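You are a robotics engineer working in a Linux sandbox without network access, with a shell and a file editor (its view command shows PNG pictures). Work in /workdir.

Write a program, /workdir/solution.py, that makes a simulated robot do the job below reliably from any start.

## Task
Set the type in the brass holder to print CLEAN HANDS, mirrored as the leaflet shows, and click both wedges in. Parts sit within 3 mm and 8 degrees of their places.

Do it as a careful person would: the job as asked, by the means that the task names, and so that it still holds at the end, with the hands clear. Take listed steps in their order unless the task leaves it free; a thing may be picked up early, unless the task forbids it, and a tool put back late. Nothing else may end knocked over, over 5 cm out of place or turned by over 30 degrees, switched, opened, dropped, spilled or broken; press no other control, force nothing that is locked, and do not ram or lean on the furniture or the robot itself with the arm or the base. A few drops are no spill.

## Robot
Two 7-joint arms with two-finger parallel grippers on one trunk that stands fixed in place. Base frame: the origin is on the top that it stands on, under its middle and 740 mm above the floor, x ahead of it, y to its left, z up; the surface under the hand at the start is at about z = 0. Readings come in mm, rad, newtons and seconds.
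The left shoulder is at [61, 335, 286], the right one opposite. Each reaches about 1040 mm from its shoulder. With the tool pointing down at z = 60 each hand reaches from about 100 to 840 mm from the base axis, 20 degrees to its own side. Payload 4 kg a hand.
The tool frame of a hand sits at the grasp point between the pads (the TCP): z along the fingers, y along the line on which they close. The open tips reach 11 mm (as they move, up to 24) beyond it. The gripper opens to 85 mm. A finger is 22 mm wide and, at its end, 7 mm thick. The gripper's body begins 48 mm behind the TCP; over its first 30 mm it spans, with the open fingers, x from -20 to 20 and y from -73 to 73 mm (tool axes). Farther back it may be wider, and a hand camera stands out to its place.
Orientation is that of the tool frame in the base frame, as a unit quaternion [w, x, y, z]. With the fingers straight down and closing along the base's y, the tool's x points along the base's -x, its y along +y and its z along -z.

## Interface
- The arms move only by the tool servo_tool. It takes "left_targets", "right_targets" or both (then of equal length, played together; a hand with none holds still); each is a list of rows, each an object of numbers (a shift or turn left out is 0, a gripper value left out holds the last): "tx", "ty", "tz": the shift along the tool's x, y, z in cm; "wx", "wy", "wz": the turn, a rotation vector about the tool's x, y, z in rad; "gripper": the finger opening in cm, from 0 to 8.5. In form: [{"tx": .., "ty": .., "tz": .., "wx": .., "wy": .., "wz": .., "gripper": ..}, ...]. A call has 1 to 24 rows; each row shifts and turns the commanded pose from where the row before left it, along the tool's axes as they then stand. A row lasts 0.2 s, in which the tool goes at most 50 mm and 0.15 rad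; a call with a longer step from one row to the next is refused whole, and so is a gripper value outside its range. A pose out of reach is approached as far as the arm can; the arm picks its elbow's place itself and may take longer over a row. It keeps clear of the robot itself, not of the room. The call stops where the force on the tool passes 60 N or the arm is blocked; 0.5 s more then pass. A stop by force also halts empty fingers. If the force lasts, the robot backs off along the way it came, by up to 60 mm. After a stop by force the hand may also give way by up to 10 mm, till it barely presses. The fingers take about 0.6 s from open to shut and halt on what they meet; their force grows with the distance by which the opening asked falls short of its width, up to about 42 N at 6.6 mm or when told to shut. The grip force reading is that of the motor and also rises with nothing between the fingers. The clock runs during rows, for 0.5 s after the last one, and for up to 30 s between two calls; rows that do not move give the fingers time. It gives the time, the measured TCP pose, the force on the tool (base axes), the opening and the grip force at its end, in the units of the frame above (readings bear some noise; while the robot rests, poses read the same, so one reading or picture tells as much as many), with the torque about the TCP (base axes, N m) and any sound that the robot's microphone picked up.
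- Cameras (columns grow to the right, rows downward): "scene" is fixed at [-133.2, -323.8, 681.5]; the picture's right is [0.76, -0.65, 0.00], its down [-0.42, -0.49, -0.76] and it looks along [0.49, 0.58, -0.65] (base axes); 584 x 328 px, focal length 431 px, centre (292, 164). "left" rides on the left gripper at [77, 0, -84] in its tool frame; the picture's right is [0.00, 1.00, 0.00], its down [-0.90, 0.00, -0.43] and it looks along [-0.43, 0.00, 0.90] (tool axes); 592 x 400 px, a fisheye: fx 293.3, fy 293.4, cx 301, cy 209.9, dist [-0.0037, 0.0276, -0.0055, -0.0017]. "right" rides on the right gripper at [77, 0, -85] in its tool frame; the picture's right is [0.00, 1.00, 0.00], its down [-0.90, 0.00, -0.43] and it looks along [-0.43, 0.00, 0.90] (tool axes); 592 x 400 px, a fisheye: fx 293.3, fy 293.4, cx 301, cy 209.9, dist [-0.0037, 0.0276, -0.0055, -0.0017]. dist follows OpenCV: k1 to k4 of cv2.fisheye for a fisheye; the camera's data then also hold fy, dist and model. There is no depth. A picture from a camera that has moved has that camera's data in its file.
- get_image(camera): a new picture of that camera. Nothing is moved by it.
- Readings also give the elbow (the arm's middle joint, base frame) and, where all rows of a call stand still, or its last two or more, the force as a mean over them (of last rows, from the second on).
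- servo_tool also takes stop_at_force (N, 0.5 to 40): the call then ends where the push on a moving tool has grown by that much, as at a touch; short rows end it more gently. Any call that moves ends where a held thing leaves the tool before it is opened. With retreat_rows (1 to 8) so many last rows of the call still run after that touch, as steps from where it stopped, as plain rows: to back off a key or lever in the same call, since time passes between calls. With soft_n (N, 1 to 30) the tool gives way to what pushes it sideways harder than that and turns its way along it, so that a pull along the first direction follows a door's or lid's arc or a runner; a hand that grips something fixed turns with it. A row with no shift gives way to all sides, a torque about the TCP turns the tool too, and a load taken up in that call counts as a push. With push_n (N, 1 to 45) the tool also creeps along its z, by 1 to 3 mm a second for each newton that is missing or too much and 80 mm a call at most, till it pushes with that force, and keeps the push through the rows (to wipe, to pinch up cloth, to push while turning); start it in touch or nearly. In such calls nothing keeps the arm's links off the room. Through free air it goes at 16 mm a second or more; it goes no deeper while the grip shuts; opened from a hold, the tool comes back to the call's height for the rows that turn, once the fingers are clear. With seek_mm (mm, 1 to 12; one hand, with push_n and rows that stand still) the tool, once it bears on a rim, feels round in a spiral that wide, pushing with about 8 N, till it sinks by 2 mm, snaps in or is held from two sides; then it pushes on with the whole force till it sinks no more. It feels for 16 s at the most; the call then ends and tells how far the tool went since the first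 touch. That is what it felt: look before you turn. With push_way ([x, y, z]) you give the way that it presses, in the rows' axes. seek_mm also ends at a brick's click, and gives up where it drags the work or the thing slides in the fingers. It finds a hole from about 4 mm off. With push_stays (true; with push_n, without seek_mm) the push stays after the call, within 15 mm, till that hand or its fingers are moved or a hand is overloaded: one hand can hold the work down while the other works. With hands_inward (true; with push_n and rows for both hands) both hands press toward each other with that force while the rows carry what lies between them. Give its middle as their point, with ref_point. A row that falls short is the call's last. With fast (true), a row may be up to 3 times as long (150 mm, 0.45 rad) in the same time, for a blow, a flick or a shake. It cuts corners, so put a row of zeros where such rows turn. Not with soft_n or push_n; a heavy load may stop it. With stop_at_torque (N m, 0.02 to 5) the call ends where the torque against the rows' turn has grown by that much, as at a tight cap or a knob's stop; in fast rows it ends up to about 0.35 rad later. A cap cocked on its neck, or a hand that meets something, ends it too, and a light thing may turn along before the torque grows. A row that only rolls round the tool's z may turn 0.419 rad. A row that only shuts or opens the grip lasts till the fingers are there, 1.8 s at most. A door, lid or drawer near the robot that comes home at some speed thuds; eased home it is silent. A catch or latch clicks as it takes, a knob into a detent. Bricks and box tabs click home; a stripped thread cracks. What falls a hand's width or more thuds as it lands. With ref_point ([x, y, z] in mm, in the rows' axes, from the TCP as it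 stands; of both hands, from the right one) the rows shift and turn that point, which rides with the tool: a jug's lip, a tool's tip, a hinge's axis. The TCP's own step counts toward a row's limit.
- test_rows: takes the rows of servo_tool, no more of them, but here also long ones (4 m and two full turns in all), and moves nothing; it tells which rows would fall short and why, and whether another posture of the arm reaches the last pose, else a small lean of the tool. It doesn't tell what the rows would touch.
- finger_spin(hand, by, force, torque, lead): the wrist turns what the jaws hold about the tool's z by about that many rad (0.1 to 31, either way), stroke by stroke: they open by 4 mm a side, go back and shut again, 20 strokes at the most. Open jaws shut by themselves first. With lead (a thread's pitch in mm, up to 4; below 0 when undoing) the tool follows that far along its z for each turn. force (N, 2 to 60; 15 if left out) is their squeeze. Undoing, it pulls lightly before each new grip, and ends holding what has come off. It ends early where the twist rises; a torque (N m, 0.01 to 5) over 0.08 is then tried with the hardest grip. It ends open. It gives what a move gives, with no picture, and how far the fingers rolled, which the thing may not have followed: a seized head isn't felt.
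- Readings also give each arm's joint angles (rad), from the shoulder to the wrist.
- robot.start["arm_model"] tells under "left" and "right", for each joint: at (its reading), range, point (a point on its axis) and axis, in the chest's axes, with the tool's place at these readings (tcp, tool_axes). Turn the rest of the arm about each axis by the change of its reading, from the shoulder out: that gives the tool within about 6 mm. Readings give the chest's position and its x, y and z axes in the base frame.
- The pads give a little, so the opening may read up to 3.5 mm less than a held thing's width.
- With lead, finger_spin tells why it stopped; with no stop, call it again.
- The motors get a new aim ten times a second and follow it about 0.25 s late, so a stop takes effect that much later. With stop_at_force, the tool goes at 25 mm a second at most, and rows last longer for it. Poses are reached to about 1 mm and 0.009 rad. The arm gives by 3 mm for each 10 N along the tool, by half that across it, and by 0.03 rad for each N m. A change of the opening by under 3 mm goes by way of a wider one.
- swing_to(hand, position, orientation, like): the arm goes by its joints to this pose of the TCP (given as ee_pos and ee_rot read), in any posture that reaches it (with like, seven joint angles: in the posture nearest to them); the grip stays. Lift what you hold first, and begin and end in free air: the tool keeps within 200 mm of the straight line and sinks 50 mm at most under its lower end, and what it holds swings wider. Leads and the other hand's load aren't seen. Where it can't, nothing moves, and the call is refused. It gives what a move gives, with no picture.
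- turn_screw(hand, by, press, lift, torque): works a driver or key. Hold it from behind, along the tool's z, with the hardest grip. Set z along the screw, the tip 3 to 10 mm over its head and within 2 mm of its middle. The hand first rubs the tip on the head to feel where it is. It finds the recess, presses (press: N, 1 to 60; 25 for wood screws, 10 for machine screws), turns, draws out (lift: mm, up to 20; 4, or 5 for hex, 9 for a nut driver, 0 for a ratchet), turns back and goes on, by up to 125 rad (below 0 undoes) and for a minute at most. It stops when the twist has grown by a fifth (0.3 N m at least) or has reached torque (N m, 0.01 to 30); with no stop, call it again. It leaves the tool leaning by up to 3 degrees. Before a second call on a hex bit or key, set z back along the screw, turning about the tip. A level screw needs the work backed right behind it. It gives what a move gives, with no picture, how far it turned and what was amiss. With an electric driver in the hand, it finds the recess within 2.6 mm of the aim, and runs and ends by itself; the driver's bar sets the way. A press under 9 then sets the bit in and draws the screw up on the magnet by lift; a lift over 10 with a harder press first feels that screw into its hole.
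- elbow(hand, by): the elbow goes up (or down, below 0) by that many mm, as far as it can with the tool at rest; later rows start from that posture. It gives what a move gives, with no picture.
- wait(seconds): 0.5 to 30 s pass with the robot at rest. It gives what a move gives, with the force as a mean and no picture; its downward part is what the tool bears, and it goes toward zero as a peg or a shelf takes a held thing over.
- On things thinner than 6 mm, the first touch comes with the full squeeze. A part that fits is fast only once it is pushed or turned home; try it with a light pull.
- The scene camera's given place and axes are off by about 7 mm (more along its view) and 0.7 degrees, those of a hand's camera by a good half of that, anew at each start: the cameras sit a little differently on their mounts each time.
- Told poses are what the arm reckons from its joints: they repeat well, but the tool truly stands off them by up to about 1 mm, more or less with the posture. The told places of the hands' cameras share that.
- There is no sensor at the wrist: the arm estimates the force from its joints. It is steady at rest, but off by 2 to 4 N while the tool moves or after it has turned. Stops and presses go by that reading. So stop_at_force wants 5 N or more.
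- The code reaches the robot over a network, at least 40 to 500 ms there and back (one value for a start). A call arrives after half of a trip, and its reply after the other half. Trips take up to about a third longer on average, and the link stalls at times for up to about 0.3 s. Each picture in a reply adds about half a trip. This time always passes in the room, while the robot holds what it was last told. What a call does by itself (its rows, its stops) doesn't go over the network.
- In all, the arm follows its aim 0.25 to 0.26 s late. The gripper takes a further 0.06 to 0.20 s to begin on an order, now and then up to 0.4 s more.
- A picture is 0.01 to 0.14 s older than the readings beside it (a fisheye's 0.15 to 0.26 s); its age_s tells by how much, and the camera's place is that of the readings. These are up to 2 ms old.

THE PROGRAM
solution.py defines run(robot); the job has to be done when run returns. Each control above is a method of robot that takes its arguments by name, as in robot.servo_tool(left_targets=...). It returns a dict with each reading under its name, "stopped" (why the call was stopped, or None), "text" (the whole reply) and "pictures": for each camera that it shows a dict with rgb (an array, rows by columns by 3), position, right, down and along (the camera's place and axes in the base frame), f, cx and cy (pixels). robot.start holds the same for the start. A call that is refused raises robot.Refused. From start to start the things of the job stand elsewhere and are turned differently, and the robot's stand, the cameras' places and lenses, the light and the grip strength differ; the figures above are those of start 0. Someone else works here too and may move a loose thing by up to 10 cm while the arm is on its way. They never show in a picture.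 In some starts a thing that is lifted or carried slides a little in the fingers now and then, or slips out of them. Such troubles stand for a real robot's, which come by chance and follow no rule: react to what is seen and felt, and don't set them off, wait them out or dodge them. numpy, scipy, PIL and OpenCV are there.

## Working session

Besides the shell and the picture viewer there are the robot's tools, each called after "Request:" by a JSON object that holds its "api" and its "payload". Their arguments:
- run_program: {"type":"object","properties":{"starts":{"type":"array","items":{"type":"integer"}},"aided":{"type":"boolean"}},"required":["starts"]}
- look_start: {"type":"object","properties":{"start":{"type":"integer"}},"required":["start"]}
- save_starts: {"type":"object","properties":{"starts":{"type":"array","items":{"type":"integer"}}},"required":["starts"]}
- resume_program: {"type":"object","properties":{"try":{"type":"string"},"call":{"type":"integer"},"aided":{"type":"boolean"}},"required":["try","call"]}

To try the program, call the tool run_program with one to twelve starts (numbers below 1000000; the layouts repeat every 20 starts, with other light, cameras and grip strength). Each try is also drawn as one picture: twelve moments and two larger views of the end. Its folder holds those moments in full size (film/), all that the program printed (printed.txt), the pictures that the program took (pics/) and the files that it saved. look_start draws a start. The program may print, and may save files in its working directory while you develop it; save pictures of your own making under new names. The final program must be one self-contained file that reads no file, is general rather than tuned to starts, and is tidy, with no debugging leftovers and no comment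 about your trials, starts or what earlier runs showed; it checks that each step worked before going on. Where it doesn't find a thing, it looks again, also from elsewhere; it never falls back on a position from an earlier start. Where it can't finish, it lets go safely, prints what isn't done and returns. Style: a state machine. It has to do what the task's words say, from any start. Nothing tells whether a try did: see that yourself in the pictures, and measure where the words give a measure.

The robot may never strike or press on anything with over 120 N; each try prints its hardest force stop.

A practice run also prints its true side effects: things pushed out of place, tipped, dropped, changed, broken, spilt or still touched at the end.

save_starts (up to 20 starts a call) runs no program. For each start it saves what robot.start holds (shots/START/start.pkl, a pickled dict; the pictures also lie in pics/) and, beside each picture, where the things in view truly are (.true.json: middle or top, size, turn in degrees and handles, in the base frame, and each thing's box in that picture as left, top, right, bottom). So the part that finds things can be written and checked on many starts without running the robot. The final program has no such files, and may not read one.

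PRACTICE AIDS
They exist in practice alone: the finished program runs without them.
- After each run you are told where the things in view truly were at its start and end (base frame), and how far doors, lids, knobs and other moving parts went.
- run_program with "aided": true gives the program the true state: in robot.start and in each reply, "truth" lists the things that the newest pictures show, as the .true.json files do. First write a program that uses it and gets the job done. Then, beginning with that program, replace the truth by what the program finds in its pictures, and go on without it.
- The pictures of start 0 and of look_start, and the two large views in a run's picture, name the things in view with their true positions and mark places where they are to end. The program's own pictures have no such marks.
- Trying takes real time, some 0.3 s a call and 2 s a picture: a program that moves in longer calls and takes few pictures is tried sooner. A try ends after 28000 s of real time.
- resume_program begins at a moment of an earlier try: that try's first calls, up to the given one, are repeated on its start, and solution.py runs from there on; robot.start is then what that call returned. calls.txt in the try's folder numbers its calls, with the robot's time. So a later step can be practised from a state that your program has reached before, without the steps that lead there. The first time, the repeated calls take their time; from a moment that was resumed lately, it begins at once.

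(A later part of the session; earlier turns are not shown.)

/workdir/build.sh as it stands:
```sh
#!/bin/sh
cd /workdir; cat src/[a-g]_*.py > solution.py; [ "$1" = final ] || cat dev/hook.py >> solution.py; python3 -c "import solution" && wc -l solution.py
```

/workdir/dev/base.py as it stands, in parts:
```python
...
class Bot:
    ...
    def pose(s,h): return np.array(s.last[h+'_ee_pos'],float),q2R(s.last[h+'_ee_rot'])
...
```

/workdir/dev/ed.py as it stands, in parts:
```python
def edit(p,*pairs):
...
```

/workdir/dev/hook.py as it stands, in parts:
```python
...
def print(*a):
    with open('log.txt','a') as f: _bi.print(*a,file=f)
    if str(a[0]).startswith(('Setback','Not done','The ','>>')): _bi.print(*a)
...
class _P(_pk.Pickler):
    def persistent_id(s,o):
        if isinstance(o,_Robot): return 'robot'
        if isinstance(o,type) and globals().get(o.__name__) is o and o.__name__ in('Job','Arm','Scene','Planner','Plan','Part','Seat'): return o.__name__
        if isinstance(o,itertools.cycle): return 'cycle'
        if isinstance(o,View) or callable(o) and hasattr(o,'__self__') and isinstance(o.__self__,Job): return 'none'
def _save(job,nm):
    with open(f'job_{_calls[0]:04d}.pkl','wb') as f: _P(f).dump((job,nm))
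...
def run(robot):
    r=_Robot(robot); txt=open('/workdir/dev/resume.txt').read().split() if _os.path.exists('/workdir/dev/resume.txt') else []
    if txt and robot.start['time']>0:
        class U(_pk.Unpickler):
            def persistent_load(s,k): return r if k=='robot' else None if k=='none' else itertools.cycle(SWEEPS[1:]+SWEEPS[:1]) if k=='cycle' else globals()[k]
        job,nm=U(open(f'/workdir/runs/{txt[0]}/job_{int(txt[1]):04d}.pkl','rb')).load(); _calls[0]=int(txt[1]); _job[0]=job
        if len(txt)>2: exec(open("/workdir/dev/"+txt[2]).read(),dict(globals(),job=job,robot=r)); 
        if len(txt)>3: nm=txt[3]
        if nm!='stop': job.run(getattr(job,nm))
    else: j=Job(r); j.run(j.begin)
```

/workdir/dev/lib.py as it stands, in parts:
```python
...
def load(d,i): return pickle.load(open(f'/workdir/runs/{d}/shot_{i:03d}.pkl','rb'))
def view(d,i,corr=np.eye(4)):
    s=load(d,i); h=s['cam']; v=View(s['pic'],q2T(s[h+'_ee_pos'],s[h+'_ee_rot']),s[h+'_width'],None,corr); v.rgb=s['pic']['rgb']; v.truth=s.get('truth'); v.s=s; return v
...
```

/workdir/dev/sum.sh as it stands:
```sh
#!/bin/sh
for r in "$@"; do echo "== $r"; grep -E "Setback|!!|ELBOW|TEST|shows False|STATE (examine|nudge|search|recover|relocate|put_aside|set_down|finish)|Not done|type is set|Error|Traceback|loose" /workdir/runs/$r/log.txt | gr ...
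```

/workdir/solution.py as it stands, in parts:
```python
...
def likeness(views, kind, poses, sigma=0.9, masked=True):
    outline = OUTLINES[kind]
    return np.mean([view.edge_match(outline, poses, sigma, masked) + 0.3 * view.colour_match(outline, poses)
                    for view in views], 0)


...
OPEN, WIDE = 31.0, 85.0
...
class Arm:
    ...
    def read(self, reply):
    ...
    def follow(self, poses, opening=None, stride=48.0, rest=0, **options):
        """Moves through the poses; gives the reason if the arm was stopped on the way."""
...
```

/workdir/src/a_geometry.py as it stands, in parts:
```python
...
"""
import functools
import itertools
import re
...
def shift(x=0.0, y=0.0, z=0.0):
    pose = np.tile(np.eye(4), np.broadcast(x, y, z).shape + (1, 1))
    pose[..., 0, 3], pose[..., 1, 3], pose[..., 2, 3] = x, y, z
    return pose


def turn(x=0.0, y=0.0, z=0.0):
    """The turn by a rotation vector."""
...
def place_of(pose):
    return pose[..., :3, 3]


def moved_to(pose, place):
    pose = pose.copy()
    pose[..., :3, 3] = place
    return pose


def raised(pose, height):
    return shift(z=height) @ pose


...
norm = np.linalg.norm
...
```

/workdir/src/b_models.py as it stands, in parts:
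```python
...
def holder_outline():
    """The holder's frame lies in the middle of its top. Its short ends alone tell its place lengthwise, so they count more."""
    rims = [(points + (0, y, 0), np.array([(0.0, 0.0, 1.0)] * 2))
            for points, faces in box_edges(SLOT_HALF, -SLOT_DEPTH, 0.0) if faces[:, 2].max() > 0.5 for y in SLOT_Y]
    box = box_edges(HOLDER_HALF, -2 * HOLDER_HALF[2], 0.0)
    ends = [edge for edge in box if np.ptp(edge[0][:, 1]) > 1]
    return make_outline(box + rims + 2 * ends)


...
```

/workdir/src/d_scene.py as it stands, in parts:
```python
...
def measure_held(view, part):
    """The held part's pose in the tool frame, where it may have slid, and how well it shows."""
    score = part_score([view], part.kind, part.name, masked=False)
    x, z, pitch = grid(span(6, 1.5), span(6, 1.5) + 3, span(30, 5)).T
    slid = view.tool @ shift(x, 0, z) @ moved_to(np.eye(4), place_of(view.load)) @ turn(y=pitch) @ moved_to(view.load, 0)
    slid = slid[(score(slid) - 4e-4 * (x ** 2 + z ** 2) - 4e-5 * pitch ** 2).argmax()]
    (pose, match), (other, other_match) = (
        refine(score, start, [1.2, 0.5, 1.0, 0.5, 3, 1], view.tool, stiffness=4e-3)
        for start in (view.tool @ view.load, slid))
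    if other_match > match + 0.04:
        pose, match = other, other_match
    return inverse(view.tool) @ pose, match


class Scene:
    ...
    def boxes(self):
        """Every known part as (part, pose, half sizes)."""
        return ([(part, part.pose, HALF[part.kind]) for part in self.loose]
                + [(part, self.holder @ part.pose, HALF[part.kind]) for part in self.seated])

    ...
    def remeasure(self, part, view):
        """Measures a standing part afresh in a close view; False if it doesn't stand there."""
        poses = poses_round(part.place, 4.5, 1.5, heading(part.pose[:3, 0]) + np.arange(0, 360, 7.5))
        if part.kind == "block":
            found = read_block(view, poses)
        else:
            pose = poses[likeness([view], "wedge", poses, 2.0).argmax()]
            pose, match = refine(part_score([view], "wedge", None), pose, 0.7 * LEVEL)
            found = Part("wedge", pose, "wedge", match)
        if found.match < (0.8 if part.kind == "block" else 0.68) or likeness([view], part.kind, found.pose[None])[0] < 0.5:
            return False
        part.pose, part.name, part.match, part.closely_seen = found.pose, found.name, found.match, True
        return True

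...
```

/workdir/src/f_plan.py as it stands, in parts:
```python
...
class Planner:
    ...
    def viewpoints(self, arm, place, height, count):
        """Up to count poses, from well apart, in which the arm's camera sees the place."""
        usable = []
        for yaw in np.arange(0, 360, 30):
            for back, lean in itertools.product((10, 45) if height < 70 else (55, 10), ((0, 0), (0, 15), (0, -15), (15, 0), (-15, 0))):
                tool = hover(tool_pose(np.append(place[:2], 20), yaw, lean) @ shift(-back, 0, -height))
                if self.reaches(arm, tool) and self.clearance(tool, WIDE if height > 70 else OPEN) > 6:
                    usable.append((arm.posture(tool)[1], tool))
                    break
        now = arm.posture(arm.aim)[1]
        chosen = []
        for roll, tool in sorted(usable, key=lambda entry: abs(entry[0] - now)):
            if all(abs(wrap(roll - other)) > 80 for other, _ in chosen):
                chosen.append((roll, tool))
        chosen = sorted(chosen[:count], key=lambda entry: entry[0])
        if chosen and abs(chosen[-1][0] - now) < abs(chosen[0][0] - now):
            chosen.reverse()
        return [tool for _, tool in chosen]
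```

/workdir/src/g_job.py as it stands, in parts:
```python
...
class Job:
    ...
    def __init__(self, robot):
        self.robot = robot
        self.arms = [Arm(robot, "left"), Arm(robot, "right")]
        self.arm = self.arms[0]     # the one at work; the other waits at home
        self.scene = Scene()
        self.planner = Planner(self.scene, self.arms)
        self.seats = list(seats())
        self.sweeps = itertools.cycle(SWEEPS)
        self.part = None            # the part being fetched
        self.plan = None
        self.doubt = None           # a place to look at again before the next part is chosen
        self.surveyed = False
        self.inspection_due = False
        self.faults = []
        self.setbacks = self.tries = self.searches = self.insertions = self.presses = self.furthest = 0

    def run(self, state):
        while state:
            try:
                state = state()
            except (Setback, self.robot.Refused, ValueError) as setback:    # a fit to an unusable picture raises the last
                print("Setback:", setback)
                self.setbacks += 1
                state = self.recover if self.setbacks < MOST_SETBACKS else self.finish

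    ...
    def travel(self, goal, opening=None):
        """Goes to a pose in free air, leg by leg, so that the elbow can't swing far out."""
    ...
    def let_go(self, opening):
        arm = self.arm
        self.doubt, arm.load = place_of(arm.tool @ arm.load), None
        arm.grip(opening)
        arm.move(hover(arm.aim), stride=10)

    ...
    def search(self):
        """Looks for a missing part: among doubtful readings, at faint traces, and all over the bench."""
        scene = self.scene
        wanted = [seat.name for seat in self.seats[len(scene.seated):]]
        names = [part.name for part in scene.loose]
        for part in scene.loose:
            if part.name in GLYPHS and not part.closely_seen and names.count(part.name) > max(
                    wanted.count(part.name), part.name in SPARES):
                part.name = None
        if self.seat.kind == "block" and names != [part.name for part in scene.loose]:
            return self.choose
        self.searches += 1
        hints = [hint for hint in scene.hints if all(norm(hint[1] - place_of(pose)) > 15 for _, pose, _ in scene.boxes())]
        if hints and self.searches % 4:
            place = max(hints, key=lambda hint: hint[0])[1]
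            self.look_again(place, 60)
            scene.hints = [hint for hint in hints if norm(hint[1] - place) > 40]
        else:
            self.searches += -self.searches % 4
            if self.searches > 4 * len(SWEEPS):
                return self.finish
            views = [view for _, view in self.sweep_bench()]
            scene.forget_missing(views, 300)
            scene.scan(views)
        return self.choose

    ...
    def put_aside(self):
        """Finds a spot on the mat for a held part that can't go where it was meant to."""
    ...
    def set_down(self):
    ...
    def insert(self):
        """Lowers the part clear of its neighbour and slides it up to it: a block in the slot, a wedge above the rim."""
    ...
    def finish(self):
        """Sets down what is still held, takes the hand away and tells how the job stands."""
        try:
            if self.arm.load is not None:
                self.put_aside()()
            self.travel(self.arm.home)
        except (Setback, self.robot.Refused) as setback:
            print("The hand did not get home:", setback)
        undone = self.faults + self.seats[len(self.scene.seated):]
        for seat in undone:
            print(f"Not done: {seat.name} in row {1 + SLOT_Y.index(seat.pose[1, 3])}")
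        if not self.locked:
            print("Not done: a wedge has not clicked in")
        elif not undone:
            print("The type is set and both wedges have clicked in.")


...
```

```bash
cd /workdir && python3 - <<'E'
import sys; sys.path.insert(0,'dev'); from ed import edit
edit('src/a_geometry.py',('import functools\n','import contextlib\nimport functools\n'))
edit('src/b_models.py',
('''    """The holder's frame lies in the middle of its top. Its short ends alone tell its place lengthwise, so they count more."""''',
 '''    """The frame lies in the middle of the top. The short ends count more: only they tell the place lengthwise."""'''))
edit('src/d_scene.py',
('''    slid = view.tool @ shift(x, 0, z) @ moved_to(np.eye(4), place_of(view.load)) @ turn(y=pitch) @ moved_to(view.load, 0)
''','''    slid = view.tool @ shift(x, 0, z) @ shift(*place_of(view.load)) @ turn(y=pitch) @ moved_to(view.load, 0)
'''),
('''        if found.match < (0.8 if part.kind == "block" else 0.68) or likeness([view], part.kind, found.pose[None])[0] < 0.5:
''','''        least = 0.8 if part.kind == "block" else 0.68
        if found.match < least or likeness([view], part.kind, found.pose[None])[0] < 0.5:
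'''))
edit('src/f_plan.py',
('''        usable = []
        for yaw in np.arange(0, 360, 30):
            for back, lean in itertools.product((10, 45) if height < 70 else (55, 10), ((0, 0), (0, 15), (0, -15), (15, 0), (-15, 0))):
''','''        leans = ((0, 0), (0, 15), (0, -15), (15, 0), (-15, 0))
        usable = []
        for yaw in np.arange(0, 360, 30):
            for back, lean in itertools.product((10, 45) if height < 70 else (55, 10), leans):
'''))
edit('src/g_job.py',
('''        self.robot = robot
        self.arms =''','''        self.robot = robot
        self.troubles = (Setback, robot.Refused, ValueError)    # a fit to an unusable picture raises the last
        self.arms ='''),
('''            except (Setback, self.robot.Refused, ValueError) as setback:    # a fit to an unusable picture raises the last
''','''            except self.troubles as setback:
'''),
('''        hints = [hint for hint in scene.hints if all(norm(hint[1] - place_of(pose)) > 15 for _, pose, _ in scene.boxes())]
''','''        places = [place_of(pose) for _, pose, _ in scene.boxes()]
        hints = [hint for hint in scene.hints if all(norm(hint[1] - place) > 15 for place in places)]
'''),
('''        """Sets down what is still held, takes the hand away and tells how the job stands."""
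        try:
            if self.arm.load is not None:
                self.put_aside()()
            self.travel(self.arm.home)
        except (Setback, self.robot.Refused) as setback:
            print("The hand did not get home:", setback)
        undone =''','''        """Sets down what is still held, on a free spot or else right below, and takes the hand away."""
        arm = self.arm
        with contextlib.suppress(*self.troubles):
            if arm.load is not None:
                self.put_aside()
                self.set_down()
        with contextlib.suppress(*self.troubles):
            if arm.load is not None:
                arm.follow([raised(arm.aim, -arm.aim[2, 3])], stride=3, stop_at_force=8)
                self.let_go(OPEN)
            self.travel(arm.home)
        return self.report

    def report(self):
        """Tells how the job stands; the last state."""
        if norm(place_of(self.arm.tool - self.arm.home)) > 20:
            print("Not done: the hand did not get clear")
        undone ='''))
edit('dev/hook.py',("        if isinstance(o,itertools.cycle): return 'cycle'\n","        if isinstance(o,itertools.cycle): return 'cycle'\n        if isinstance(o,tuple) and o and o[0] is Setback: return 'troubles'\n"),
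("return r if k=='robot' else None","return (Setback,r.Refused,ValueError) if k=='troubles' else r if k=='robot' else None"),
("_calls[0]=int(txt[1]); _job[0]=job","_calls[0]=int(txt[1]); _job[0]=job; job.troubles=(Setback,r.Refused,ValueError)"))
E
./build.sh final; python3 -m pyflakes solution.py 2>&1 | head; awk 'length>120{print FILENAME": "FNR": "length}' src/*.py
python3 - <<'E'
import ast,re
s=open('/workdir/solution.py').read(); t=ast.parse(s)
names=set()
for n in ast.walk(t):
    if isinstance(n,(ast.FunctionDef,ast.ClassDef)): names.add(n.name)
    if isinstance(n,ast.Assign):
        for g in n.targets:
            for m in ast.walk(g):
                if isinstance(m,ast.Name): names.add(m.id)
                if isinstance(m,ast.Attribute): names.add(m.attr)
print([n for n in names if len(re.findall(r'\b'+n+r'\b',s))<2])
E
./build.sh
```

```text
1770 solution.py
python3.13: No module named pyflakes
[]
1895 solution.py
```

```bash
cd /workdir && python3 - <<'E'
import pickle,glob,numpy as np,cv2
fs=sorted(glob.glob('runs/031_start32/v_*.pkl'))
ims=[pickle.load(open(f,'rb'))['pic']['rgb'] for f in (fs[-1],fs[-2],fs[-4])]
out=np.vstack([cv2.resize(np.asarray(i)[40:300,120:480],None,fx=2.4,fy=2.4,interpolation=cv2.INTER_CUBIC) for i in ims[:2]])
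cv2.imwrite('pics/end32.png',out[...,::-1])
E
```

```text
(no output)
```

View /workdir/pics/end32.png

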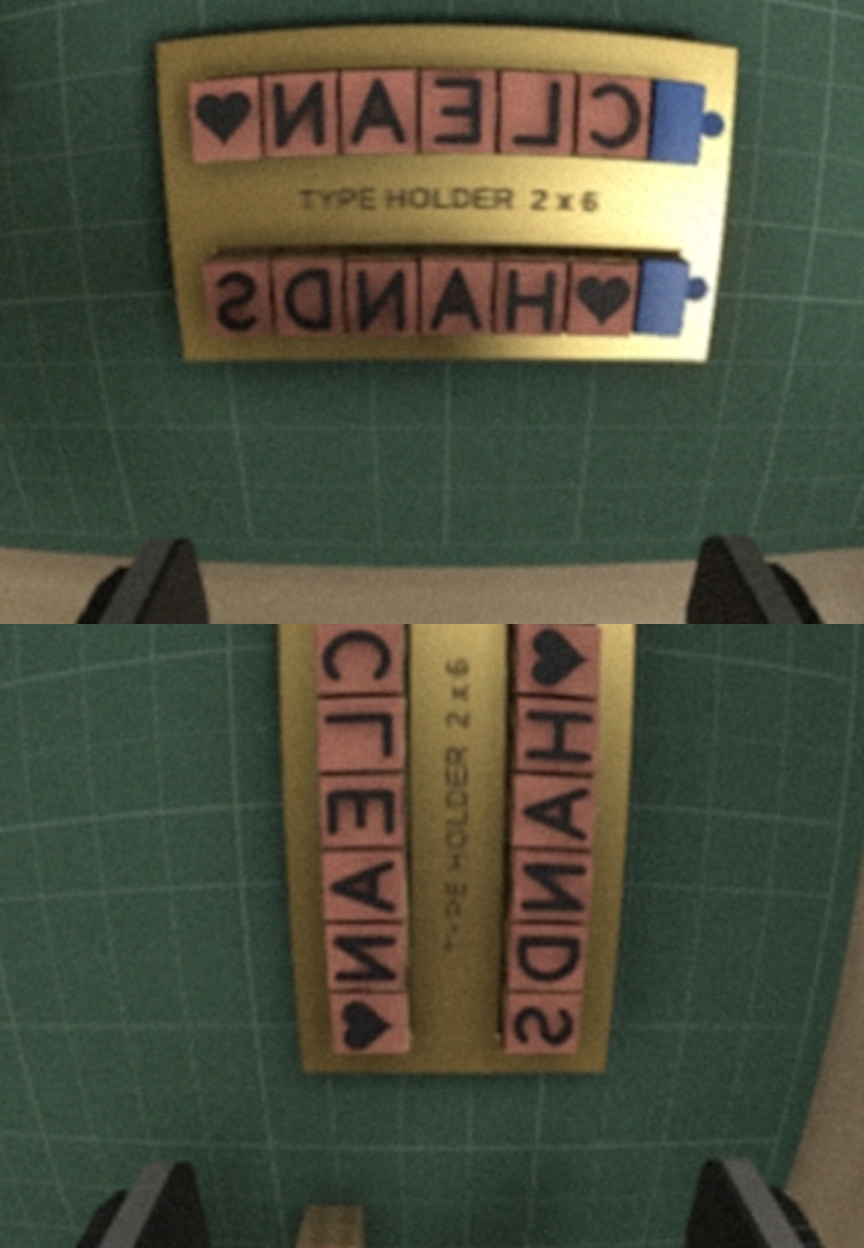

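```bash
cd /workdir && ls pics | head -60 | tr '\n' ' '
```

```text
end32.png 
```

Request:
{"api": "run_program", "payload": {"starts": [34,35,36,37,38,39,40,41,42,43,44,45]}}

```text
start 34: the program ran to its end; ended at 1113 s after 744 calls; force stops 0; side effects: none; picture: runs/032_start34/film.png
truly, at the start (base frame, mm): heart type block middle [379.0, -92.0, 18.0], turned -179.0 degrees; letter n type block middle [320.0, 224.0, 18.0], turned -34.0 degrees; letter a type block middle [390.0, 33.0, 18.0], turned -103.0 degrees; letter e type block middle [148.0, 28.0, 18.0], turned -63.0 degrees; letter l type block middle [144.0, -73.0, 18.0], turned 80.0 degrees; letter c type block middle [424.0, -37.0, 18.0], turned 167.0 degrees; letter s type block middle [124.0, -205.0, 9.0], turned -59.0 degrees; letter d type block middle [338.0, 113.0, 18.0], turned 130.0 degrees; letter n type block middle [323.0, -29.0, 18.0], turned -10.0 degrees; letter a type block middle [218.0, -218.0, 18.0], turned 21.0 degrees; letter h type block middle [435.0, 152.0, 18.0], turned -149.0 degrees; heart type block middle [411.0, 96.0, 18.0], turned 95.0 degrees; locking wedge middle [342.0, 275.0, 16.0], turned 53.0 degrees; locking wedge middle [182.0, 133.0, 16.0], turned -5.0 degrees; stamp leaflet middle [589.0, 34.0, 133.0], turned -90.0 degrees; letter t type block middle [291.0, 164.0, 18.0], turned -90.0 degrees
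truly, at the end (base frame, mm): heart type block middle [274.0, 81.0, 24.0], turned -90.0 degrees; letter n type block middle [234.0, 49.0, 24.0], turned -90.0 degrees; letter a type block middle [274.0, 49.0, 24.0], turned -90.0 degrees; letter e type block middle [274.0, 33.0, 24.0], turned -90.0 degrees; letter l type block middle [274.0, 17.0, 24.0], turned -90.0 degrees; letter c type block middle [274.0, 1.0, 24.0], turned -90.0 degrees; letter s type block middle [234.0, 81.0, 24.0], turned -90.0 degrees; letter d type block middle [234.0, 65.0, 24.0], turned -90.0 degrees; letter n type block middle [274.0, 65.0, 24.0], turned -90.0 degrees; letter a type block middle [234.0, 33.0, 24.0], turned -90.0 degrees; letter h type block middle [234.0, 17.0, 24.0], turned 90.0 degrees; heart type block middle [234.0, 1.0, 24.0], turned -90.0 degrees; locking wedge middle [234.0, -14.0, 22.0], turned 90.0 degrees; locking wedge middle [274.0, -14.0, 22.0], turned -90.0 degrees; letter t type block middle [291.0, 164.0, 18.0], turned -90.0 degrees; letter y type block middle [348.0, -96.0, 18.0], turned -87.0 degrees
Setback: the part slipped out
The type is set and both wedges have clicked in.

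start 35: the program ran to its end; ended at 949 s after 532 calls; force stops 0; side effects: none; picture: runs/032_start35/film.png
truly, at the start (base frame, mm): heart type block middle [430.0, -104.0, 18.0], turned -120.0 degrees; letter n type block middle [385.0, 61.0, 18.0], turned 146.0 degrees; letter a type block middle [189.0, 28.0, 18.0], turned 171.0 degrees; letter e type block middle [318.0, -46.0, 18.0], turned -12.0 degrees; letter l type block middle [160.0, -134.0, 18.0], turned 85.0 degrees; letter c type block middle [181.0, 72.0, 18.0], turned 83.0 degrees; letter s type block middle [315.0, -109.0, 18.0], turned 32.0 degrees; letter d type block middle [231.0, 101.0, 18.0], turned -64.0 degrees; letter n type block middle [240.0, -256.0, 18.0], turned -180.0 degrees; letter a type block middle [382.0, -271.0, 18.0], turned -70.0 degrees; letter h type block middle [278.0, -310.0, 18.0], turned 8.0 degrees; heart type block middle [368.0, 250.0, 18.0], turned -140.0 degrees; locking wedge middle [327.0, 53.0, 16.0], turned -72.0 degrees; locking wedge middle [408.0, -69.0, 16.0], turned -5.0 degrees; stamp leaflet middle [595.0, -6.0, 133.0], turned -90.0 degrees; letter t type block middle [291.0, 114.0, 18.0], turned -90.0 degrees
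truly, at the end (base frame, mm): heart type block middle [274.0, 31.0, 24.0], turned -90.0 degrees; letter n type block middle [274.0, 15.0, 24.0], turned 90.0 degrees; letter a type block middle [274.0, -1.0, 24.0], turned -90.0 degrees; letter e type block middle [274.0, -17.0, 24.0], turned -90.0 degrees; letter l type block middle [274.0, -33.0, 24.0], turned -90.0 degrees; letter c type block middle [274.0, -49.0, 24.0], turned -90.0 degrees; letter s type block middle [234.0, 31.0, 24.0], turned 90.0 degrees; letter d type block middle [234.0, 15.0, 24.0], turned -90.0 degrees; letter n type block middle [234.0, -1.0, 24.0], turned -90.0 degrees; letter a type block middle [234.0, -17.0, 24.0], turned -90.0 degrees; letter h type block middle [234.0, -33.0, 24.0], turned 90.0 degrees; heart type block middle [234.0, -49.0, 24.0], turned -90.0 degrees; locking wedge middle [274.0, -64.0, 22.0], turned -90.0 degrees; locking wedge middle [234.0, -64.0, 22.0], turned 90.0 degrees; letter y type block middle [348.0, -146.0, 18.0], turned -87.0 degrees; letter t type block middle [291.0, 114.0, 18.0], turned -90.0 degrees
Setback: the part slipped out
The type is set and both wedges have clicked in.

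start 36: the program ran to its end; ended at 753 s after 560 calls; force stops 0; side effects: none; picture: runs/032_start36/film.png
truly, at the start (base frame, mm): heart type block middle [230.0, -71.0, 18.0], turned -63.0 degrees; letter n type block middle [256.0, 229.0, 18.0], turned -146.0 degrees; letter a type block middle [296.0, 174.0, 18.0], turned 164.0 degrees; letter e type block middle [250.0, 133.0, 18.0], turned -85.0 degrees; letter l type block middle [196.0, -147.0, 18.0], turned 9.0 degrees; letter c type block middle [461.0, 140.0, 18.0], turned 112.0 degrees; letter s type block middle [454.0, -128.0, 18.0], turned 95.0 degrees; letter d type block middle [245.0, 311.0, 18.0], turned 97.0 degrees; letter n type block middle [502.0, -133.0, 18.0], turned 129.0 degrees; letter a type block middle [481.0, 46.0, 18.0], turned 67.0 degrees; letter h type block middle [193.0, 53.0, 18.0], turned -175.0 degrees; heart type block middle [499.0, 84.0, 18.0], turned 125.0 degrees; locking wedge middle [459.0, 6.0, 16.0], turned -71.0 degrees; locking wedge middle [214.0, 230.0, 16.0], turned 75.0 degrees; letter y type block middle [398.0, -96.0, 18.0], turned -87.0 degrees; letter t type block middle [341.0, 164.0, 18.0], turned -90.0 degrees
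truly, at the end (base frame, mm): heart type block middle [324.0, 81.0, 24.0], turned -90.0 degrees; letter n type block middle [284.0, 49.0, 24.0], turned -90.0 degrees; letter a type block middle [324.0, 49.0, 24.0], turned -90.0 degrees; letter e type block middle [324.0, 33.0, 24.0], turned -90.0 degrees; letter l type block middle [324.0, 17.0, 24.0], turned -90.0 degrees; letter c type block middle [324.0, 0.0, 24.0], turned -89.0 degrees; letter s type block middle [284.0, 81.0, 24.0], turned 90.0 degrees; letter d type block middle [284.0, 65.0, 24.0], turned -90.0 degrees; letter n type block middle [324.0, 65.0, 24.0], turned -90.0 degrees; letter a type block middle [284.0, 33.0, 24.0], turned -90.0 degrees; letter h type block middle [284.0, 17.0, 24.0], turned 90.0 degrees; heart type block middle [284.0, 1.0, 24.0], turned -90.0 degrees; locking wedge middle [284.0, -14.0, 22.0], turned -89.0 degrees; locking wedge middle [324.0, -14.0, 22.0], turned 91.0 degrees; letter t type block middle [341.0, 164.0, 18.0], turned -90.0 degrees; letter y type block middle [398.0, -96.0, 18.0], turned -87.0 degrees
The type is set and both wedges have clicked in.

start 37: the program ran to its end; ended at 767 s after 500 calls; force stops 0; side effects: none; picture: runs/032_start37/film.png
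truly, at the start (base frame, mm): heart type block middle [452.0, -225.0, 18.0], turned 135.0 degrees; letter n type block middle [415.0, -168.0, 18.0], turned 39.0 degrees; letter a type block middle [495.0, 51.0, 18.0], turned -29.0 degrees; letter e type block middle [408.0, -62.0, 18.0], turned -151.0 degrees; letter l type block middle [475.0, 125.0, 18.0], turned 4.0 degrees; letter c type block middle [270.0, 130.0, 18.0], turned 38.0 degrees; letter s type block middle [407.0, 10.0, 18.0], turned 12.0 degrees; letter d type block middle [272.0, 217.0, 18.0], turned 11.0 degrees; letter n type block middle [328.0, 126.0, 18.0], turned -1.0 degrees; letter a type block middle [450.0, -88.0, 18.0], turned 103.0 degrees; letter h type block middle [238.0, -141.0, 18.0], turned -83.0 degrees; heart type block middle [201.0, 38.0, 18.0], turned 56.0 degrees; locking wedge middle [410.0, 246.0, 16.0], turned 87.0 degrees; locking wedge middle [413.0, -240.0, 16.0], turned 177.0 degrees; letter t type block middle [341.0, 164.0, 18.0], turned -90.0 degrees; stamp leaflet middle [645.0, 10.0, 133.0], turned -89.0 degrees
truly, at the end (base frame, mm): heart type block middle [284.0, 1.0, 24.0], turned -90.0 degrees; letter n type block middle [284.0, 49.0, 24.0], turned 90.0 degrees; letter a type block middle [324.0, 49.0, 24.0], turned -90.0 degrees; letter e type block middle [324.0, 33.0, 24.0], turned -90.0 degrees; letter l type block middle [324.0, 17.0, 24.0], turned -90.0 degrees; letter c type block middle [324.0, 1.0, 24.0], turned -90.0 degrees; letter s type block middle [284.0, 81.0, 24.0], turned 90.0 degrees; letter d type block middle [284.0, 65.0, 24.0], turned -90.0 degrees; letter n type block middle [324.0, 65.0, 24.0], turned -90.0 degrees;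 letter a type block middle [284.0, 33.0, 24.0], turned -90.0 degrees; letter h type block middle [284.0, 17.0, 24.0], turned -90.0 degrees; heart type block middle [324.0, 81.0, 24.0], turned -90.0 degrees; locking wedge middle [324.0, -14.0, 22.0], turned 90.0 degrees; locking wedge middle [284.0, -14.0, 22.0], turned -90.0 degrees; letter t type block middle [341.0, 164.0, 18.0], turned -90.0 degrees; letter y type block middle [398.0, -96.0, 18.0], turned -87.0 degrees
The type is set and both wedges have clicked in.

start 38: the program ran to its end; ended at 2028 s after 1647 calls; force stops 0; side effects: none; picture: runs/032_start38/film.png
truly, at the start (base frame, mm): heart type block middle [219.0, -29.0, 18.0], turned 27.0 degrees; letter n type block middle [397.0, 53.0, 18.0], turned 72.0 degrees; letter a type block middle [195.0, 22.0, 18.0], turned -9.0 degrees; letter e type block middle [192.0, 61.0, 18.0], turned -31.0 degrees; letter l type block middle [283.0, 256.0, 18.0], turned -102.0 degrees; letter c type block middle [244.0, 150.0, 18.0], turned 6.0 degrees; letter s type block middle [315.0, -330.0, 18.0], turned 174.0 degrees; letter d type block middle [400.0, 225.0, 18.0], turned 4.0 degrees; letter n type block middle [463.0, 53.0, 18.0], turned -28.0 degrees; letter a type block middle [255.0, 99.0, 18.0], turned -15.0 degrees; letter h type block middle [441.0, -151.0, 18.0], turned 6.0 degrees; heart type block middle [425.0, 171.0, 18.0], turned -34.0 degrees; locking wedge middle [347.0, 164.0, 16.0], turned 46.0 degrees; locking wedge middle [257.0, -269.0, 16.0], turned -177.0 degrees; letter y type block middle [398.0, -146.0, 18.0], turned -87.0 degrees; letter t type block middle [341.0, 114.0, 18.0], turned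 -90.0 degrees
truly, at the end (base frame, mm): heart type block middle [324.0, 31.0, 24.0], turned -90.0 degrees; letter n type block middle [324.0, 15.0, 24.0], turned 90.0 degrees; letter a type block middle [284.0, -17.0, 24.0], turned -90.0 degrees; letter e type block middle [324.0, -17.0, 24.0], turned -90.0 degrees; letter l type block middle [324.0, -33.0, 24.0], turned -90.0 degrees; letter c type block middle [324.0, -49.0, 24.0], turned -90.0 degrees; letter s type block middle [284.0, 31.0, 24.0], turned 90.0 degrees; letter d type block middle [284.0, 15.0, 24.0], turned -90.0 degrees; letter n type block middle [284.0, -1.0, 24.0], turned -90.0 degrees; letter a type block middle [324.0, -1.0, 24.0], turned -90.0 degrees; letter h type block middle [284.0, -33.0, 24.0], turned 90.0 degrees; heart type block middle [284.0, -49.0, 24.0], turned -91.0 degrees; locking wedge middle [324.0, -64.0, 22.0], turned 90.0 degrees; locking wedge middle [284.0, -64.0, 22.0], turned -91.0 degrees; letter y type block middle [398.0, -146.0, 18.0], turned -87.0 degrees; letter t type block middle [341.0, 114.0, 18.0], turned -90.0 degrees
Setback: stopped in row 8 (left hand): the force on the tool changed by as much as was asked; the commanded pose now lies on the row's line, as far along as the tool got
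The type is set and both wedges have clicked in.

start 39: the program ran to its end; ended at 946 s after 644 calls; force stops 0; side effects: none; picture: runs/032_start39/film.png
truly, at the start (base frame, mm): heart type block middle [174.0, 87.0, 12.0], turned -137.0 degrees; letter n type block middle [330.0, -183.0, 18.0], turned 99.0 degrees; letter a type block middle [231.0, 157.0, 18.0], turned -86.0 degrees; letter e type block middle [326.0, 362.0, 18.0], turned 98.0 degrees; letter l type block middle [209.0, 258.0, 18.0], turned 105.0 degrees; letter c type block middle [463.0, 227.0, 18.0], turned -146.0 degrees; letter s type block middle [419.0, -254.0, 18.0], turned -24.0 degrees; letter d type block middle [262.0, 247.0, 18.0], turned 55.0 degrees; letter n type block middle [407.0, 42.0, 18.0], turned -162.0 degrees; letter a type block middle [356.0, -268.0, 18.0], turned -175.0 degrees; letter h type block middle [477.0, 142.0, 18.0], turned 44.0 degrees; heart type block middle [292.0, -148.0, 18.0], turned 83.0 degrees; locking wedge middle [237.0, 30.0, 16.0], turned 125.0 degrees; locking wedge middle [383.0, -174.0, 16.0], turned 81.0 degrees; letter t type block middle [341.0, 164.0, 18.0], turned -90.0 degrees; letter y type block middle [398.0, -96.0, 18.0], turned -87.0 degrees
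truly, at the end (base frame, mm): heart type block middle [324.0, 81.0, 24.0], turned -90.0 degrees; letter n type block middle [284.0, 49.0, 24.0], turned 90.0 degrees; letter a type block middle [324.0, 49.0, 24.0], turned -90.0 degrees; letter e type block middle [324.0, 33.0, 24.0], turned -90.0 degrees; letter l type block middle [324.0, 17.0, 24.0], turned -90.0 degrees; letter c type block middle [324.0, 1.0, 24.0], turned -90.0 degrees; letter s type block middle [284.0, 81.0, 24.0], turned -90.0 degrees; letter d type block middle [284.0, 65.0, 24.0], turned -90.0 degrees; letter n type block middle [324.0, 65.0, 24.0], turned -90.0 degrees; letter a type block middle [284.0, 33.0, 24.0], turned -90.0 degrees; letter h type block middle [284.0, 17.0, 24.0], turned 90.0 degrees; heart type block middle [284.0, 1.0, 24.0], turned -90.0 degrees; locking wedge middle [324.0, -14.0, 22.0], turned -90.0 degrees; locking wedge middle [284.0, -14.0, 22.0], turned 90.0 degrees; letter t type block middle [341.0, 164.0, 18.0], turned -90.0 degrees; letter y type block middle [398.0, -96.0, 18.0], turned -87.0 degrees
Setback: the part slipped out
Setback: the part slipped out
The type is set and both wedges have clicked in.

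start 40: the program ran to its end; ended at 737 s after 549 calls; force stops 0; side effects: none; picture: runs/032_start40/film.png
truly, at the start (base frame, mm): heart type block middle [499.0, -5.0, 18.0], turned -143.0 degrees; letter n type block middle [232.0, 100.0, 18.0], turned 33.0 degrees; letter a type block middle [392.0, 265.0, 18.0], turned -63.0 degrees; letter e type block middle [411.0, 376.0, 18.0], turned -57.0 degrees; letter l type block middle [368.0, 157.0, 18.0], turned -53.0 degrees; letter c type block middle [228.0, 399.0, 18.0], turned -32.0 degrees; letter s type block middle [234.0, 189.0, 18.0], turned -53.0 degrees; letter d type block middle [170.0, 182.0, 12.0], turned -170.0 degrees; letter n type block middle [419.0, -85.0, 18.0], turned 162.0 degrees; letter a type block middle [416.0, 57.0, 18.0], turned -128.0 degrees; letter h type block middle [173.0, 50.0, 12.0], turned -86.0 degrees; heart type block middle [170.0, 6.0, 9.0], turned 101.0 degrees; locking wedge middle [459.0, 197.0, 16.0], turned -132.0 degrees; locking wedge middle [255.0, -83.0, 16.0], turned 134.0 degrees; letter y type block middle [398.0, 4.0, 18.0], turned -87.0 degrees; brass type holder middle [304.0, 134.0, 14.0], turned -90.0 degrees
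truly, at the end (base frame, mm): heart type block middle [324.0, 181.0, 24.0], turned -90.0 degrees; letter n type block middle [324.0, 165.0, 24.0], turned 90.0 degrees; letter a type block middle [324.0, 149.0, 24.0], turned -90.0 degrees; letter e type block middle [324.0, 133.0, 24.0], turned -90.0 degrees; letter l type block middle [324.0, 117.0, 24.0], turned -90.0 degrees; letter c type block middle [324.0, 101.0, 24.0], turned -90.0 degrees; letter s type block middle [284.0, 181.0, 24.0], turned -90.0 degrees; letter d type block middle [284.0, 165.0, 24.0], turned -90.0 degrees; letter n type block middle [284.0, 149.0, 24.0], turned -90.0 degrees; letter a type block middle [284.0, 133.0, 24.0], turned -90.0 degrees; letter h type block middle [284.0, 117.0, 24.0], turned -90.0 degrees; heart type block middle [284.0, 101.0, 24.0], turned -90.0 degrees; locking wedge middle [324.0, 86.0, 22.0], turned -90.0 degrees; locking wedge middle [284.0, 86.0, 22.0], turned 90.0 degrees; letter t type block middle [341.0, 264.0, 18.0], turned -90.0 degrees; green work mat middle [359.0, 134.0, 3.0], turned -90.0 degrees
The type is set and both wedges have clicked in.

start 41: the program ran to its end; ended at 810 s after 567 calls; force stops 0; side effects: none; picture: runs/032_start41/film.png
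truly, at the start (base frame, mm): heart type block middle [473.0, 35.0, 18.0], turned 10.0 degrees; letter n type block middle [225.0, -3.0, 18.0], turned -171.0 degrees; letter a type block middle [437.0, 218.0, 18.0], turned 74.0 degrees; letter e type block middle [258.0, 159.0, 18.0], turned -70.0 degrees; letter l type block middle [414.0, 265.0, 18.0], turned 170.0 degrees; letter c type block middle [211.0, 250.0, 18.0], turned 27.0 degrees; letter s type block middle [365.0, 42.0, 18.0], turned 178.0 degrees; letter d type block middle [498.0, 88.0, 18.0], turned -57.0 degrees; letter n type block middle [294.0, 166.0, 18.0], turned 151.0 degrees; letter a type block middle [423.0, -63.0, 18.0], turned -48.0 degrees; letter h type block middle [431.0, -205.0, 18.0], turned 130.0 degrees; heart type block middle [251.0, 234.0, 18.0], turned 175.0 degrees; locking wedge middle [477.0, 134.0, 16.0], turned 58.0 degrees; locking wedge middle [217.0, 182.0, 16.0], turned 84.0 degrees; letter y type block middle [398.0, -96.0, 18.0], turned -87.0 degrees; stamp leaflet middle [639.0, 34.0, 133.0], turned -90.0 degrees
truly, at the end (base frame, mm): heart type block middle [284.0, 1.0, 24.0], turned -90.0 degrees; letter n type block middle [284.0, 49.0, 24.0], turned -90.0 degrees; letter a type block middle [324.0, 49.0, 24.0], turned -90.0 degrees; letter e type block middle [324.0, 33.0, 24.0], turned -90.0 degrees; letter l type block middle [324.0, 17.0, 24.0], turned -89.0 degrees; letter c type block middle [324.0, 0.0, 24.0], turned -90.0 degrees; letter s type block middle [284.0, 81.0, 24.0], turned -90.0 degrees; letter d type block middle [284.0, 65.0, 24.0], turned -90.0 degrees; letter n type block middle [324.0, 65.0, 24.0], turned 90.0 degrees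; letter a type block middle [284.0, 33.0, 24.0], turned -90.0 degrees; letter h type block middle [284.0, 17.0, 24.0], turned 90.0 degrees; heart type block middle [324.0, 81.0, 24.0], turned -90.0 degrees; locking wedge middle [324.0, -14.0, 22.0], turned 90.0 degrees; locking wedge middle [284.0, -14.0, 22.0], turned 90.0 degrees; letter t type block middle [341.0, 164.0, 18.0], turned -90.0 degrees; letter y type block middle [398.0, -96.0, 18.0], turned -87.0 degrees
Setback: the part slipped out
The type is set and both wedges have clicked in.

start 42: the simulator could not run this start; take another

start 43: the program ran to its end; ended at 821 s after 626 calls; force stops 0; side effects: none; picture: runs/032_start43/film.png
truly, at the start (base frame, mm): heart type block middle [234.0, -226.0, 18.0], turned 136.0 degrees; letter n type block middle [438.0, -222.0, 18.0], turned 18.0 degrees; letter a type block middle [456.0, 172.0, 18.0], turned 64.0 degrees; letter e type block middle [199.0, 134.0, 18.0], turned -150.0 degrees; letter l type block middle [492.0, 160.0, 18.0], turned 117.0 degrees; letter c type block middle [209.0, -4.0, 18.0], turned -76.0 degrees; letter s type block middle [369.0, -226.0, 18.0], turned 91.0 degrees; letter d type block middle [427.0, -19.0, 18.0], turned -85.0 degrees; letter n type block middle [472.0, 93.0, 18.0], turned 26.0 degrees; letter a type block middle [351.0, -94.0, 18.0], turned -99.0 degrees; letter h type block middle [235.0, 121.0, 18.0], turned -3.0 degrees; heart type block middle [416.0, 128.0, 18.0], turned -37.0 degrees; locking wedge middle [474.0, 258.0, 16.0], turned 29.0 degrees; locking wedge middle [261.0, 273.0, 16.0], turned 83.0 degrees; letter y type block middle [398.0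, -96.0, 18.0], turned -87.0 degrees; letter t type block middle [341.0, 164.0, 18.0], turned -90.0 degrees
truly, at the end (base frame, mm): heart type block middle [284.0, 1.0, 24.0], turned -90.0 degrees; letter n type block middle [284.0, 49.0, 24.0], turned 90.0 degrees; letter a type block middle [324.0, 49.0, 24.0], turned -90.0 degrees; letter e type block middle [324.0, 33.0, 24.0], turned -90.0 degrees; letter l type block middle [324.0, 17.0, 24.0], turned -90.0 degrees; letter c type block middle [324.0, 1.0, 24.0], turned -90.0 degrees; letter s type block middle [284.0, 81.0, 24.0], turned 90.0 degrees; letter d type block middle [284.0, 65.0, 24.0], turned -90.0 degrees; letter n type block middle [324.0, 65.0, 24.0], turned 90.0 degrees; letter a type block middle [284.0, 33.0, 24.0], turned -90.0 degrees; letter h type block middle [284.0, 17.0, 24.0], turned -90.0 degrees; heart type block middle [324.0, 81.0, 24.0], turned -90.0 degrees; locking wedge middle [324.0, -14.0, 22.0], turned -90.0 degrees; locking wedge middle [284.0, -14.0, 22.0], turned 90.0 degrees; letter t type block middle [341.0, 164.0, 18.0], turned -90.0 degrees; letter y type block middle [398.0, -96.0, 18.0], turned -87.0 degrees
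Setback: the part slipped out
Setback: the part slipped out
Setback: the part slipped out
The type is set and both wedges have clicked in.

start 44: the simulator could not run this start; take another

start 45: the program ran to its end; ended at 715 s after 489 calls; force stops 0; side effects: none; picture: runs/032_start45/film.png
truly, at the start (base frame, mm): heart type block middle [387.0, -78.0, 18.0], turned 137.0 degrees; letter n type block middle [384.0, 103.0, 18.0], turned -149.0 degrees; letter a type block middle [459.0, 46.0, 18.0], turned -61.0 degrees; letter e type block middle [450.0, 221.0, 18.0], turned -85.0 degrees; letter l type block middle [412.0, 41.0, 18.0], turned 60.0 degrees; letter c type block middle [421.0, 432.0, 18.0], turned 120.0 degrees; letter s type block middle [263.0, -20.0, 18.0], turned 137.0 degrees; letter d type block middle [479.0, 141.0, 18.0], turned -175.0 degrees; letter n type block middle [486.0, -10.0, 18.0], turned -14.0 degrees; letter a type block middle [300.0, -196.0, 18.0], turned -101.0 degrees; letter h type block middle [373.0, 175.0, 18.0], turned 65.0 degrees; heart type block middle [197.0, 102.0, 18.0], turned -157.0 degrees; locking wedge middle [377.0, -168.0, 16.0], turned -166.0 degrees; locking wedge middle [222.0, -108.0, 16.0], turned 53.0 degrees; stamp leaflet middle [647.0, 110.0, 133.0], turned -89.0 degrees; letter y type block middle [398.0, 4.0, 18.0], turned -87.0 degrees
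truly, at the end (base frame, mm): heart type block middle [284.0, 101.0, 24.0], turned -90.0 degrees; letter n type block middle [324.0, 165.0, 24.0], turned -90.0 degrees; letter a type block middle [324.0, 149.0, 24.0], turned -90.0 degrees; letter e type block middle [324.0, 133.0, 24.0], turned -90.0 degrees; letter l type block middle [324.0, 117.0, 24.0], turned -90.0 degrees; letter c type block middle [324.0, 101.0, 24.0], turned -90.0 degrees; letter s type block middle [284.0, 181.0, 24.0], turned 90.0 degrees; letter d type block middle [284.0, 165.0, 24.0], turned -90.0 degrees; letter n type block middle [284.0, 149.0, 24.0], turned 90.0 degrees; letter a type block middle [284.0, 133.0, 24.0], turned -90.0 degrees; letter h type block middle [284.0, 117.0, 24.0], turned 90.0 degrees; heart type block middle [324.0, 181.0, 24.0], turned -90.0 degrees; locking wedge middle [324.0, 86.0, 22.0], turned 90.0 degrees; letter t type block middle [341.0, 264.0, 18.0], turned -90.0 degrees; green work mat middle [359.0, 134.0, 3.0], turned -90.0 degrees; brass type holder middle [304.0, 134.0, 14.0], turned -90.0 degrees
Setback: the part slipped out
The type is set and both wedges have clicked in.
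```

```bash
cd /workdir; ls runs | tail -12 | tr '\n' ' '; ls runs/032_start42 runs/032_start44 2>&1 | head; W=130 sh dev/sum.sh 032_start38 | grep -vE "^    loose|ELBOW|out of reach" | cut -c1-130
```

```text
032_start34 032_start35 032_start36 032_start37 032_start38 032_start39 032_start40 032_start41 032_start42 032_start43 032_start44 032_start45 runs/032_start42:
job_0000.pkl
job_0002.pkl
log.txt
pics
printed.txt
solution.py
v_000.pkl
v_001.pkl
v_002.pkl
== 032_start38
STATE examine call 143 t 201 3 ('E', [192.0, 62.0, 18.0])
STATE set_down call 164 t 231 3 ('E', [193.0, 62.0, 18.0])
STATE examine call 191 t 268 4 ('L', [284.0, 257.0, 18.0])
STATE set_down call 216 t 305 4 ('L', [285.0, 256.0, 18.0])
STATE examine call 278 t 388 6 ('wedge', [348.0, 165.0, 16.0])
STATE examine call 320 t 447 7 ('S', [315.0, -330.0, 18.0])
STATE set_down call 347 t 480 7 ('S', [315.0, -329.0, 18.0])
STATE relocate call 367 t 508 7 ('S', [338.0, -314.0, 18.0])
STATE relocate call 387 t 532 7 ('S', [338.0, -314.0, 18.0])
STATE put_aside call 407 t 555 7 ('S', [338.0, -314.0, 18.0])
STATE set_down call 407 t 555 7 ('S', [338.0, -314.0, 18.0])
STATE relocate call 433 t 585 7 ('S', [241.0, 107.0, 18.0])
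STATE relocate call 453 t 609 7 ('S', [241.0, 107.0, 18.0])
STATE put_aside call 473 t 631 7 ('S', [241.0, 107.0, 18.0])
STATE set_down call 473 t 631 7 ('S', [241.0, 107.0, 18.0])
STATE relocate call 499 t 663 7 ('S', [242.0, 107.0, 18.0])
STATE relocate call 519 t 685 7 ('S', [242.0, 107.0, 18.0])
STATE put_aside call 539 t 708 7 ('S', [242.0, 107.0, 18.0])
STATE set_down call 539 t 708 7 ('S', [242.0, 107.0, 18.0])
STATE relocate call 565 t 740 7 ('S', [242.0, 107.0, 18.0])
STATE relocate call 585 t 762 7 ('S', [242.0, 107.0, 18.0])
STATE put_aside call 605 t 786 7 ('S', [242.0, 107.0, 18.0])
STATE set_down call 605 t 786 7 ('S', [242.0, 107.0, 18.0])
STATE relocate call 631 t 818 7 ('S', [241.0, 106.0, 18.0])
STATE relocate call 651 t 840 7 ('S', [241.0, 106.0, 18.0])
STATE put_aside call 671 t 863 7 ('S', [241.0, 106.0, 18.0])
STATE set_down call 671 t 863 7 ('S', [241.0, 106.0, 18.0])
STATE relocate call 697 t 895 7 ('S', [241.0, 108.0, 18.0])
STATE relocate call 717 t 918 7 ('S', [241.0, 108.0, 18.0])
STATE put_aside call 737 t 940 7 ('S', [241.0, 108.0, 18.0])
STATE set_down call 737 t 940 7 ('S', [241.0, 108.0, 18.0])
STATE relocate call 763 t 972 7 ('S', [242.0, 107.0, 18.0])
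STATE relocate call 783 t 994 7 ('S', [242.0, 107.0, 18.0])
STATE put_aside call 803 t 1016 7 ('S', [242.0, 107.0, 18.0])
STATE set_down call 803 t 1016 7 ('S', [242.0, 107.0, 18.0])
STATE relocate call 829 t 1048 7 ('S', [241.0, 107.0, 18.0])
STATE relocate call 849 t 1071 7 ('S', [241.0, 107.0, 18.0])
STATE put_aside call 869 t 1094 7 ('S', [241.0, 107.0, 18.0])
STATE set_down call 869 t 1094 7 ('S', [241.0, 107.0, 18.0])
STATE relocate call 895 t 1125 7 ('S', [241.0, 107.0, 18.0])
STATE relocate call 915 t 1148 7 ('S', [241.0, 107.0, 18.0])
STATE put_aside call 935 t 1170 7 ('S', [241.0, 107.0, 18.0])
STATE set_down call 935 t 1170 7 ('S', [241.0, 107.0, 18.0])
STATE relocate call 961 t 1202 7 ('S', [243.0, 106.0, 18.0])
STATE relocate call 981 t 1224 7 ('S', [243.0, 106.0, 18.0])
STATE put_aside call 1001 t 1247 7 ('S', [243.0, 106.0, 18.0])
STATE set_down call 1001 t 1247 7 ('S', [243.0, 106.0, 18.0])
STATE relocate call 1027 t 1278 7 ('S', [242.0, 107.0, 18.0])
STATE relocate call 1047 t 1300 7 ('S', [242.0, 107.0, 18.0])
STATE put_aside call 1067 t 1323 7 ('S', [242.0, 107.0, 18.0])
STATE set_down call 1067 t 1323 7 ('S', [242.0, 107.0, 18.0])
STATE relocate call 1093 t 1354 7 ('S', [242.0, 107.0, 18.0])
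STATE relocate call 1113 t 1377 7 ('S', [242.0, 107.0, 18.0])
STATE put_aside call 1133 t 1400 7 ('S', [242.0, 107.0, 18.0])
STATE set_down call 1133 t 1400 7 ('S', [242.0, 107.0, 18.0])
STATE relocate call 1159 t 1430 7 ('S', [242.0, 106.0, 18.0])
STATE relocate call 1179 t 1452 7 ('S', [242.0, 106.0, 18.0])
STATE put_aside call 1199 t 1475 7 ('S', [242.0, 106.0, 18.0])
STATE set_down call 1199 t 1475 7 ('S', [242.0, 106.0, 18.0])
STATE relocate call 1225 t 1506 7 ('S', [242.0, 107.0, 18.0])
STATE relocate call 1245 t 1528 7 ('S', [242.0, 107.0, 18.0])
STATE put_aside call 1265 t 1551 7 ('S', [242.0, 107.0, 18.0])
STATE set_down call 1265 t 1551 7 ('S', [242.0, 107.0, 18.0])
STATE relocate call 1291 t 1582 7 ('S', [241.0, 107.0, 18.0])
STATE relocate call 1311 t 1604 7 ('S', [241.0, 107.0, 18.0])
STATE put_aside call 1331 t 1627 7 ('S', [241.0, 107.0, 18.0])
STATE set_down call 1331 t 1627 7 ('S', [241.0, 107.0, 18.0])
STATE relocate call 1357 t 1657 7 ('S', [242.0, 107.0, 18.0])
STATE relocate call 1377 t 1680 7 ('S', [242.0, 107.0, 18.0])
STATE put_aside call 1397 t 1702 7 ('S', [242.0, 107.0, 18.0])
STATE set_down call 1397 t 1702 7 ('S', [242.0, 107.0, 18.0])
STATE examine call 1553 t 1904 13 ('wedge', [257.0, -269.0, 16.0])
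STATE set_down call 1576 t 1936 13 ('wedge', [258.0, -269.0, 16.0])
STATE examine call 1582 t 1945 13 ('wedge', [239.0, -233.0, 16.0])
    !! left 1987.7 stopped in row 8 (left hand): the force on the tool changed by as much as was asked; the commanded pose now lie
Setback: stopped in row 8 (left hand): the force on the tool changed by as much as was asked; the commanded pose now lies on the r
STATE recover call 1615 t 1988 13 ('wedge', [240.0, -234.0, 16.0])
STATE finish call 1643 t 2021 14 ('wedge', [240.0, -234.0, 16.0])
The type is set and both wedges have clicked in.
2
```

```bash
cd /workdir && grep -c "heard: snap" runs/032_start*/log.txt; grep -E "heard" runs/032_start45/log.txt; python3 - <<'E'
import pickle,glob,numpy as np,cv2
fs=sorted(glob.glob('runs/032_start45/v_*.pkl'))
ims=[pickle.load(open(f,'rb'))['pic']['rgb'] for f in (fs[-1],fs[-2])]
cv2.imwrite('pics/end45.png',np.hstack(ims)[...,::-1])
E
```

```text
runs/032_start34/log.txt:2
runs/032_start35/log.txt:2
runs/032_start36/log.txt:2
runs/032_start37/log.txt:2
runs/032_start38/log.txt:2
runs/032_start39/log.txt:2
runs/032_start40/log.txt:2
runs/032_start41/log.txt:2
runs/032_start42/log.txt:0
runs/032_start43/log.txt:2
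runs/032_start44/log.txt:0
runs/032_start45/log.txt:2
    !! left 433.0 heard: snap
    !! right 698.8 heard: snap
```

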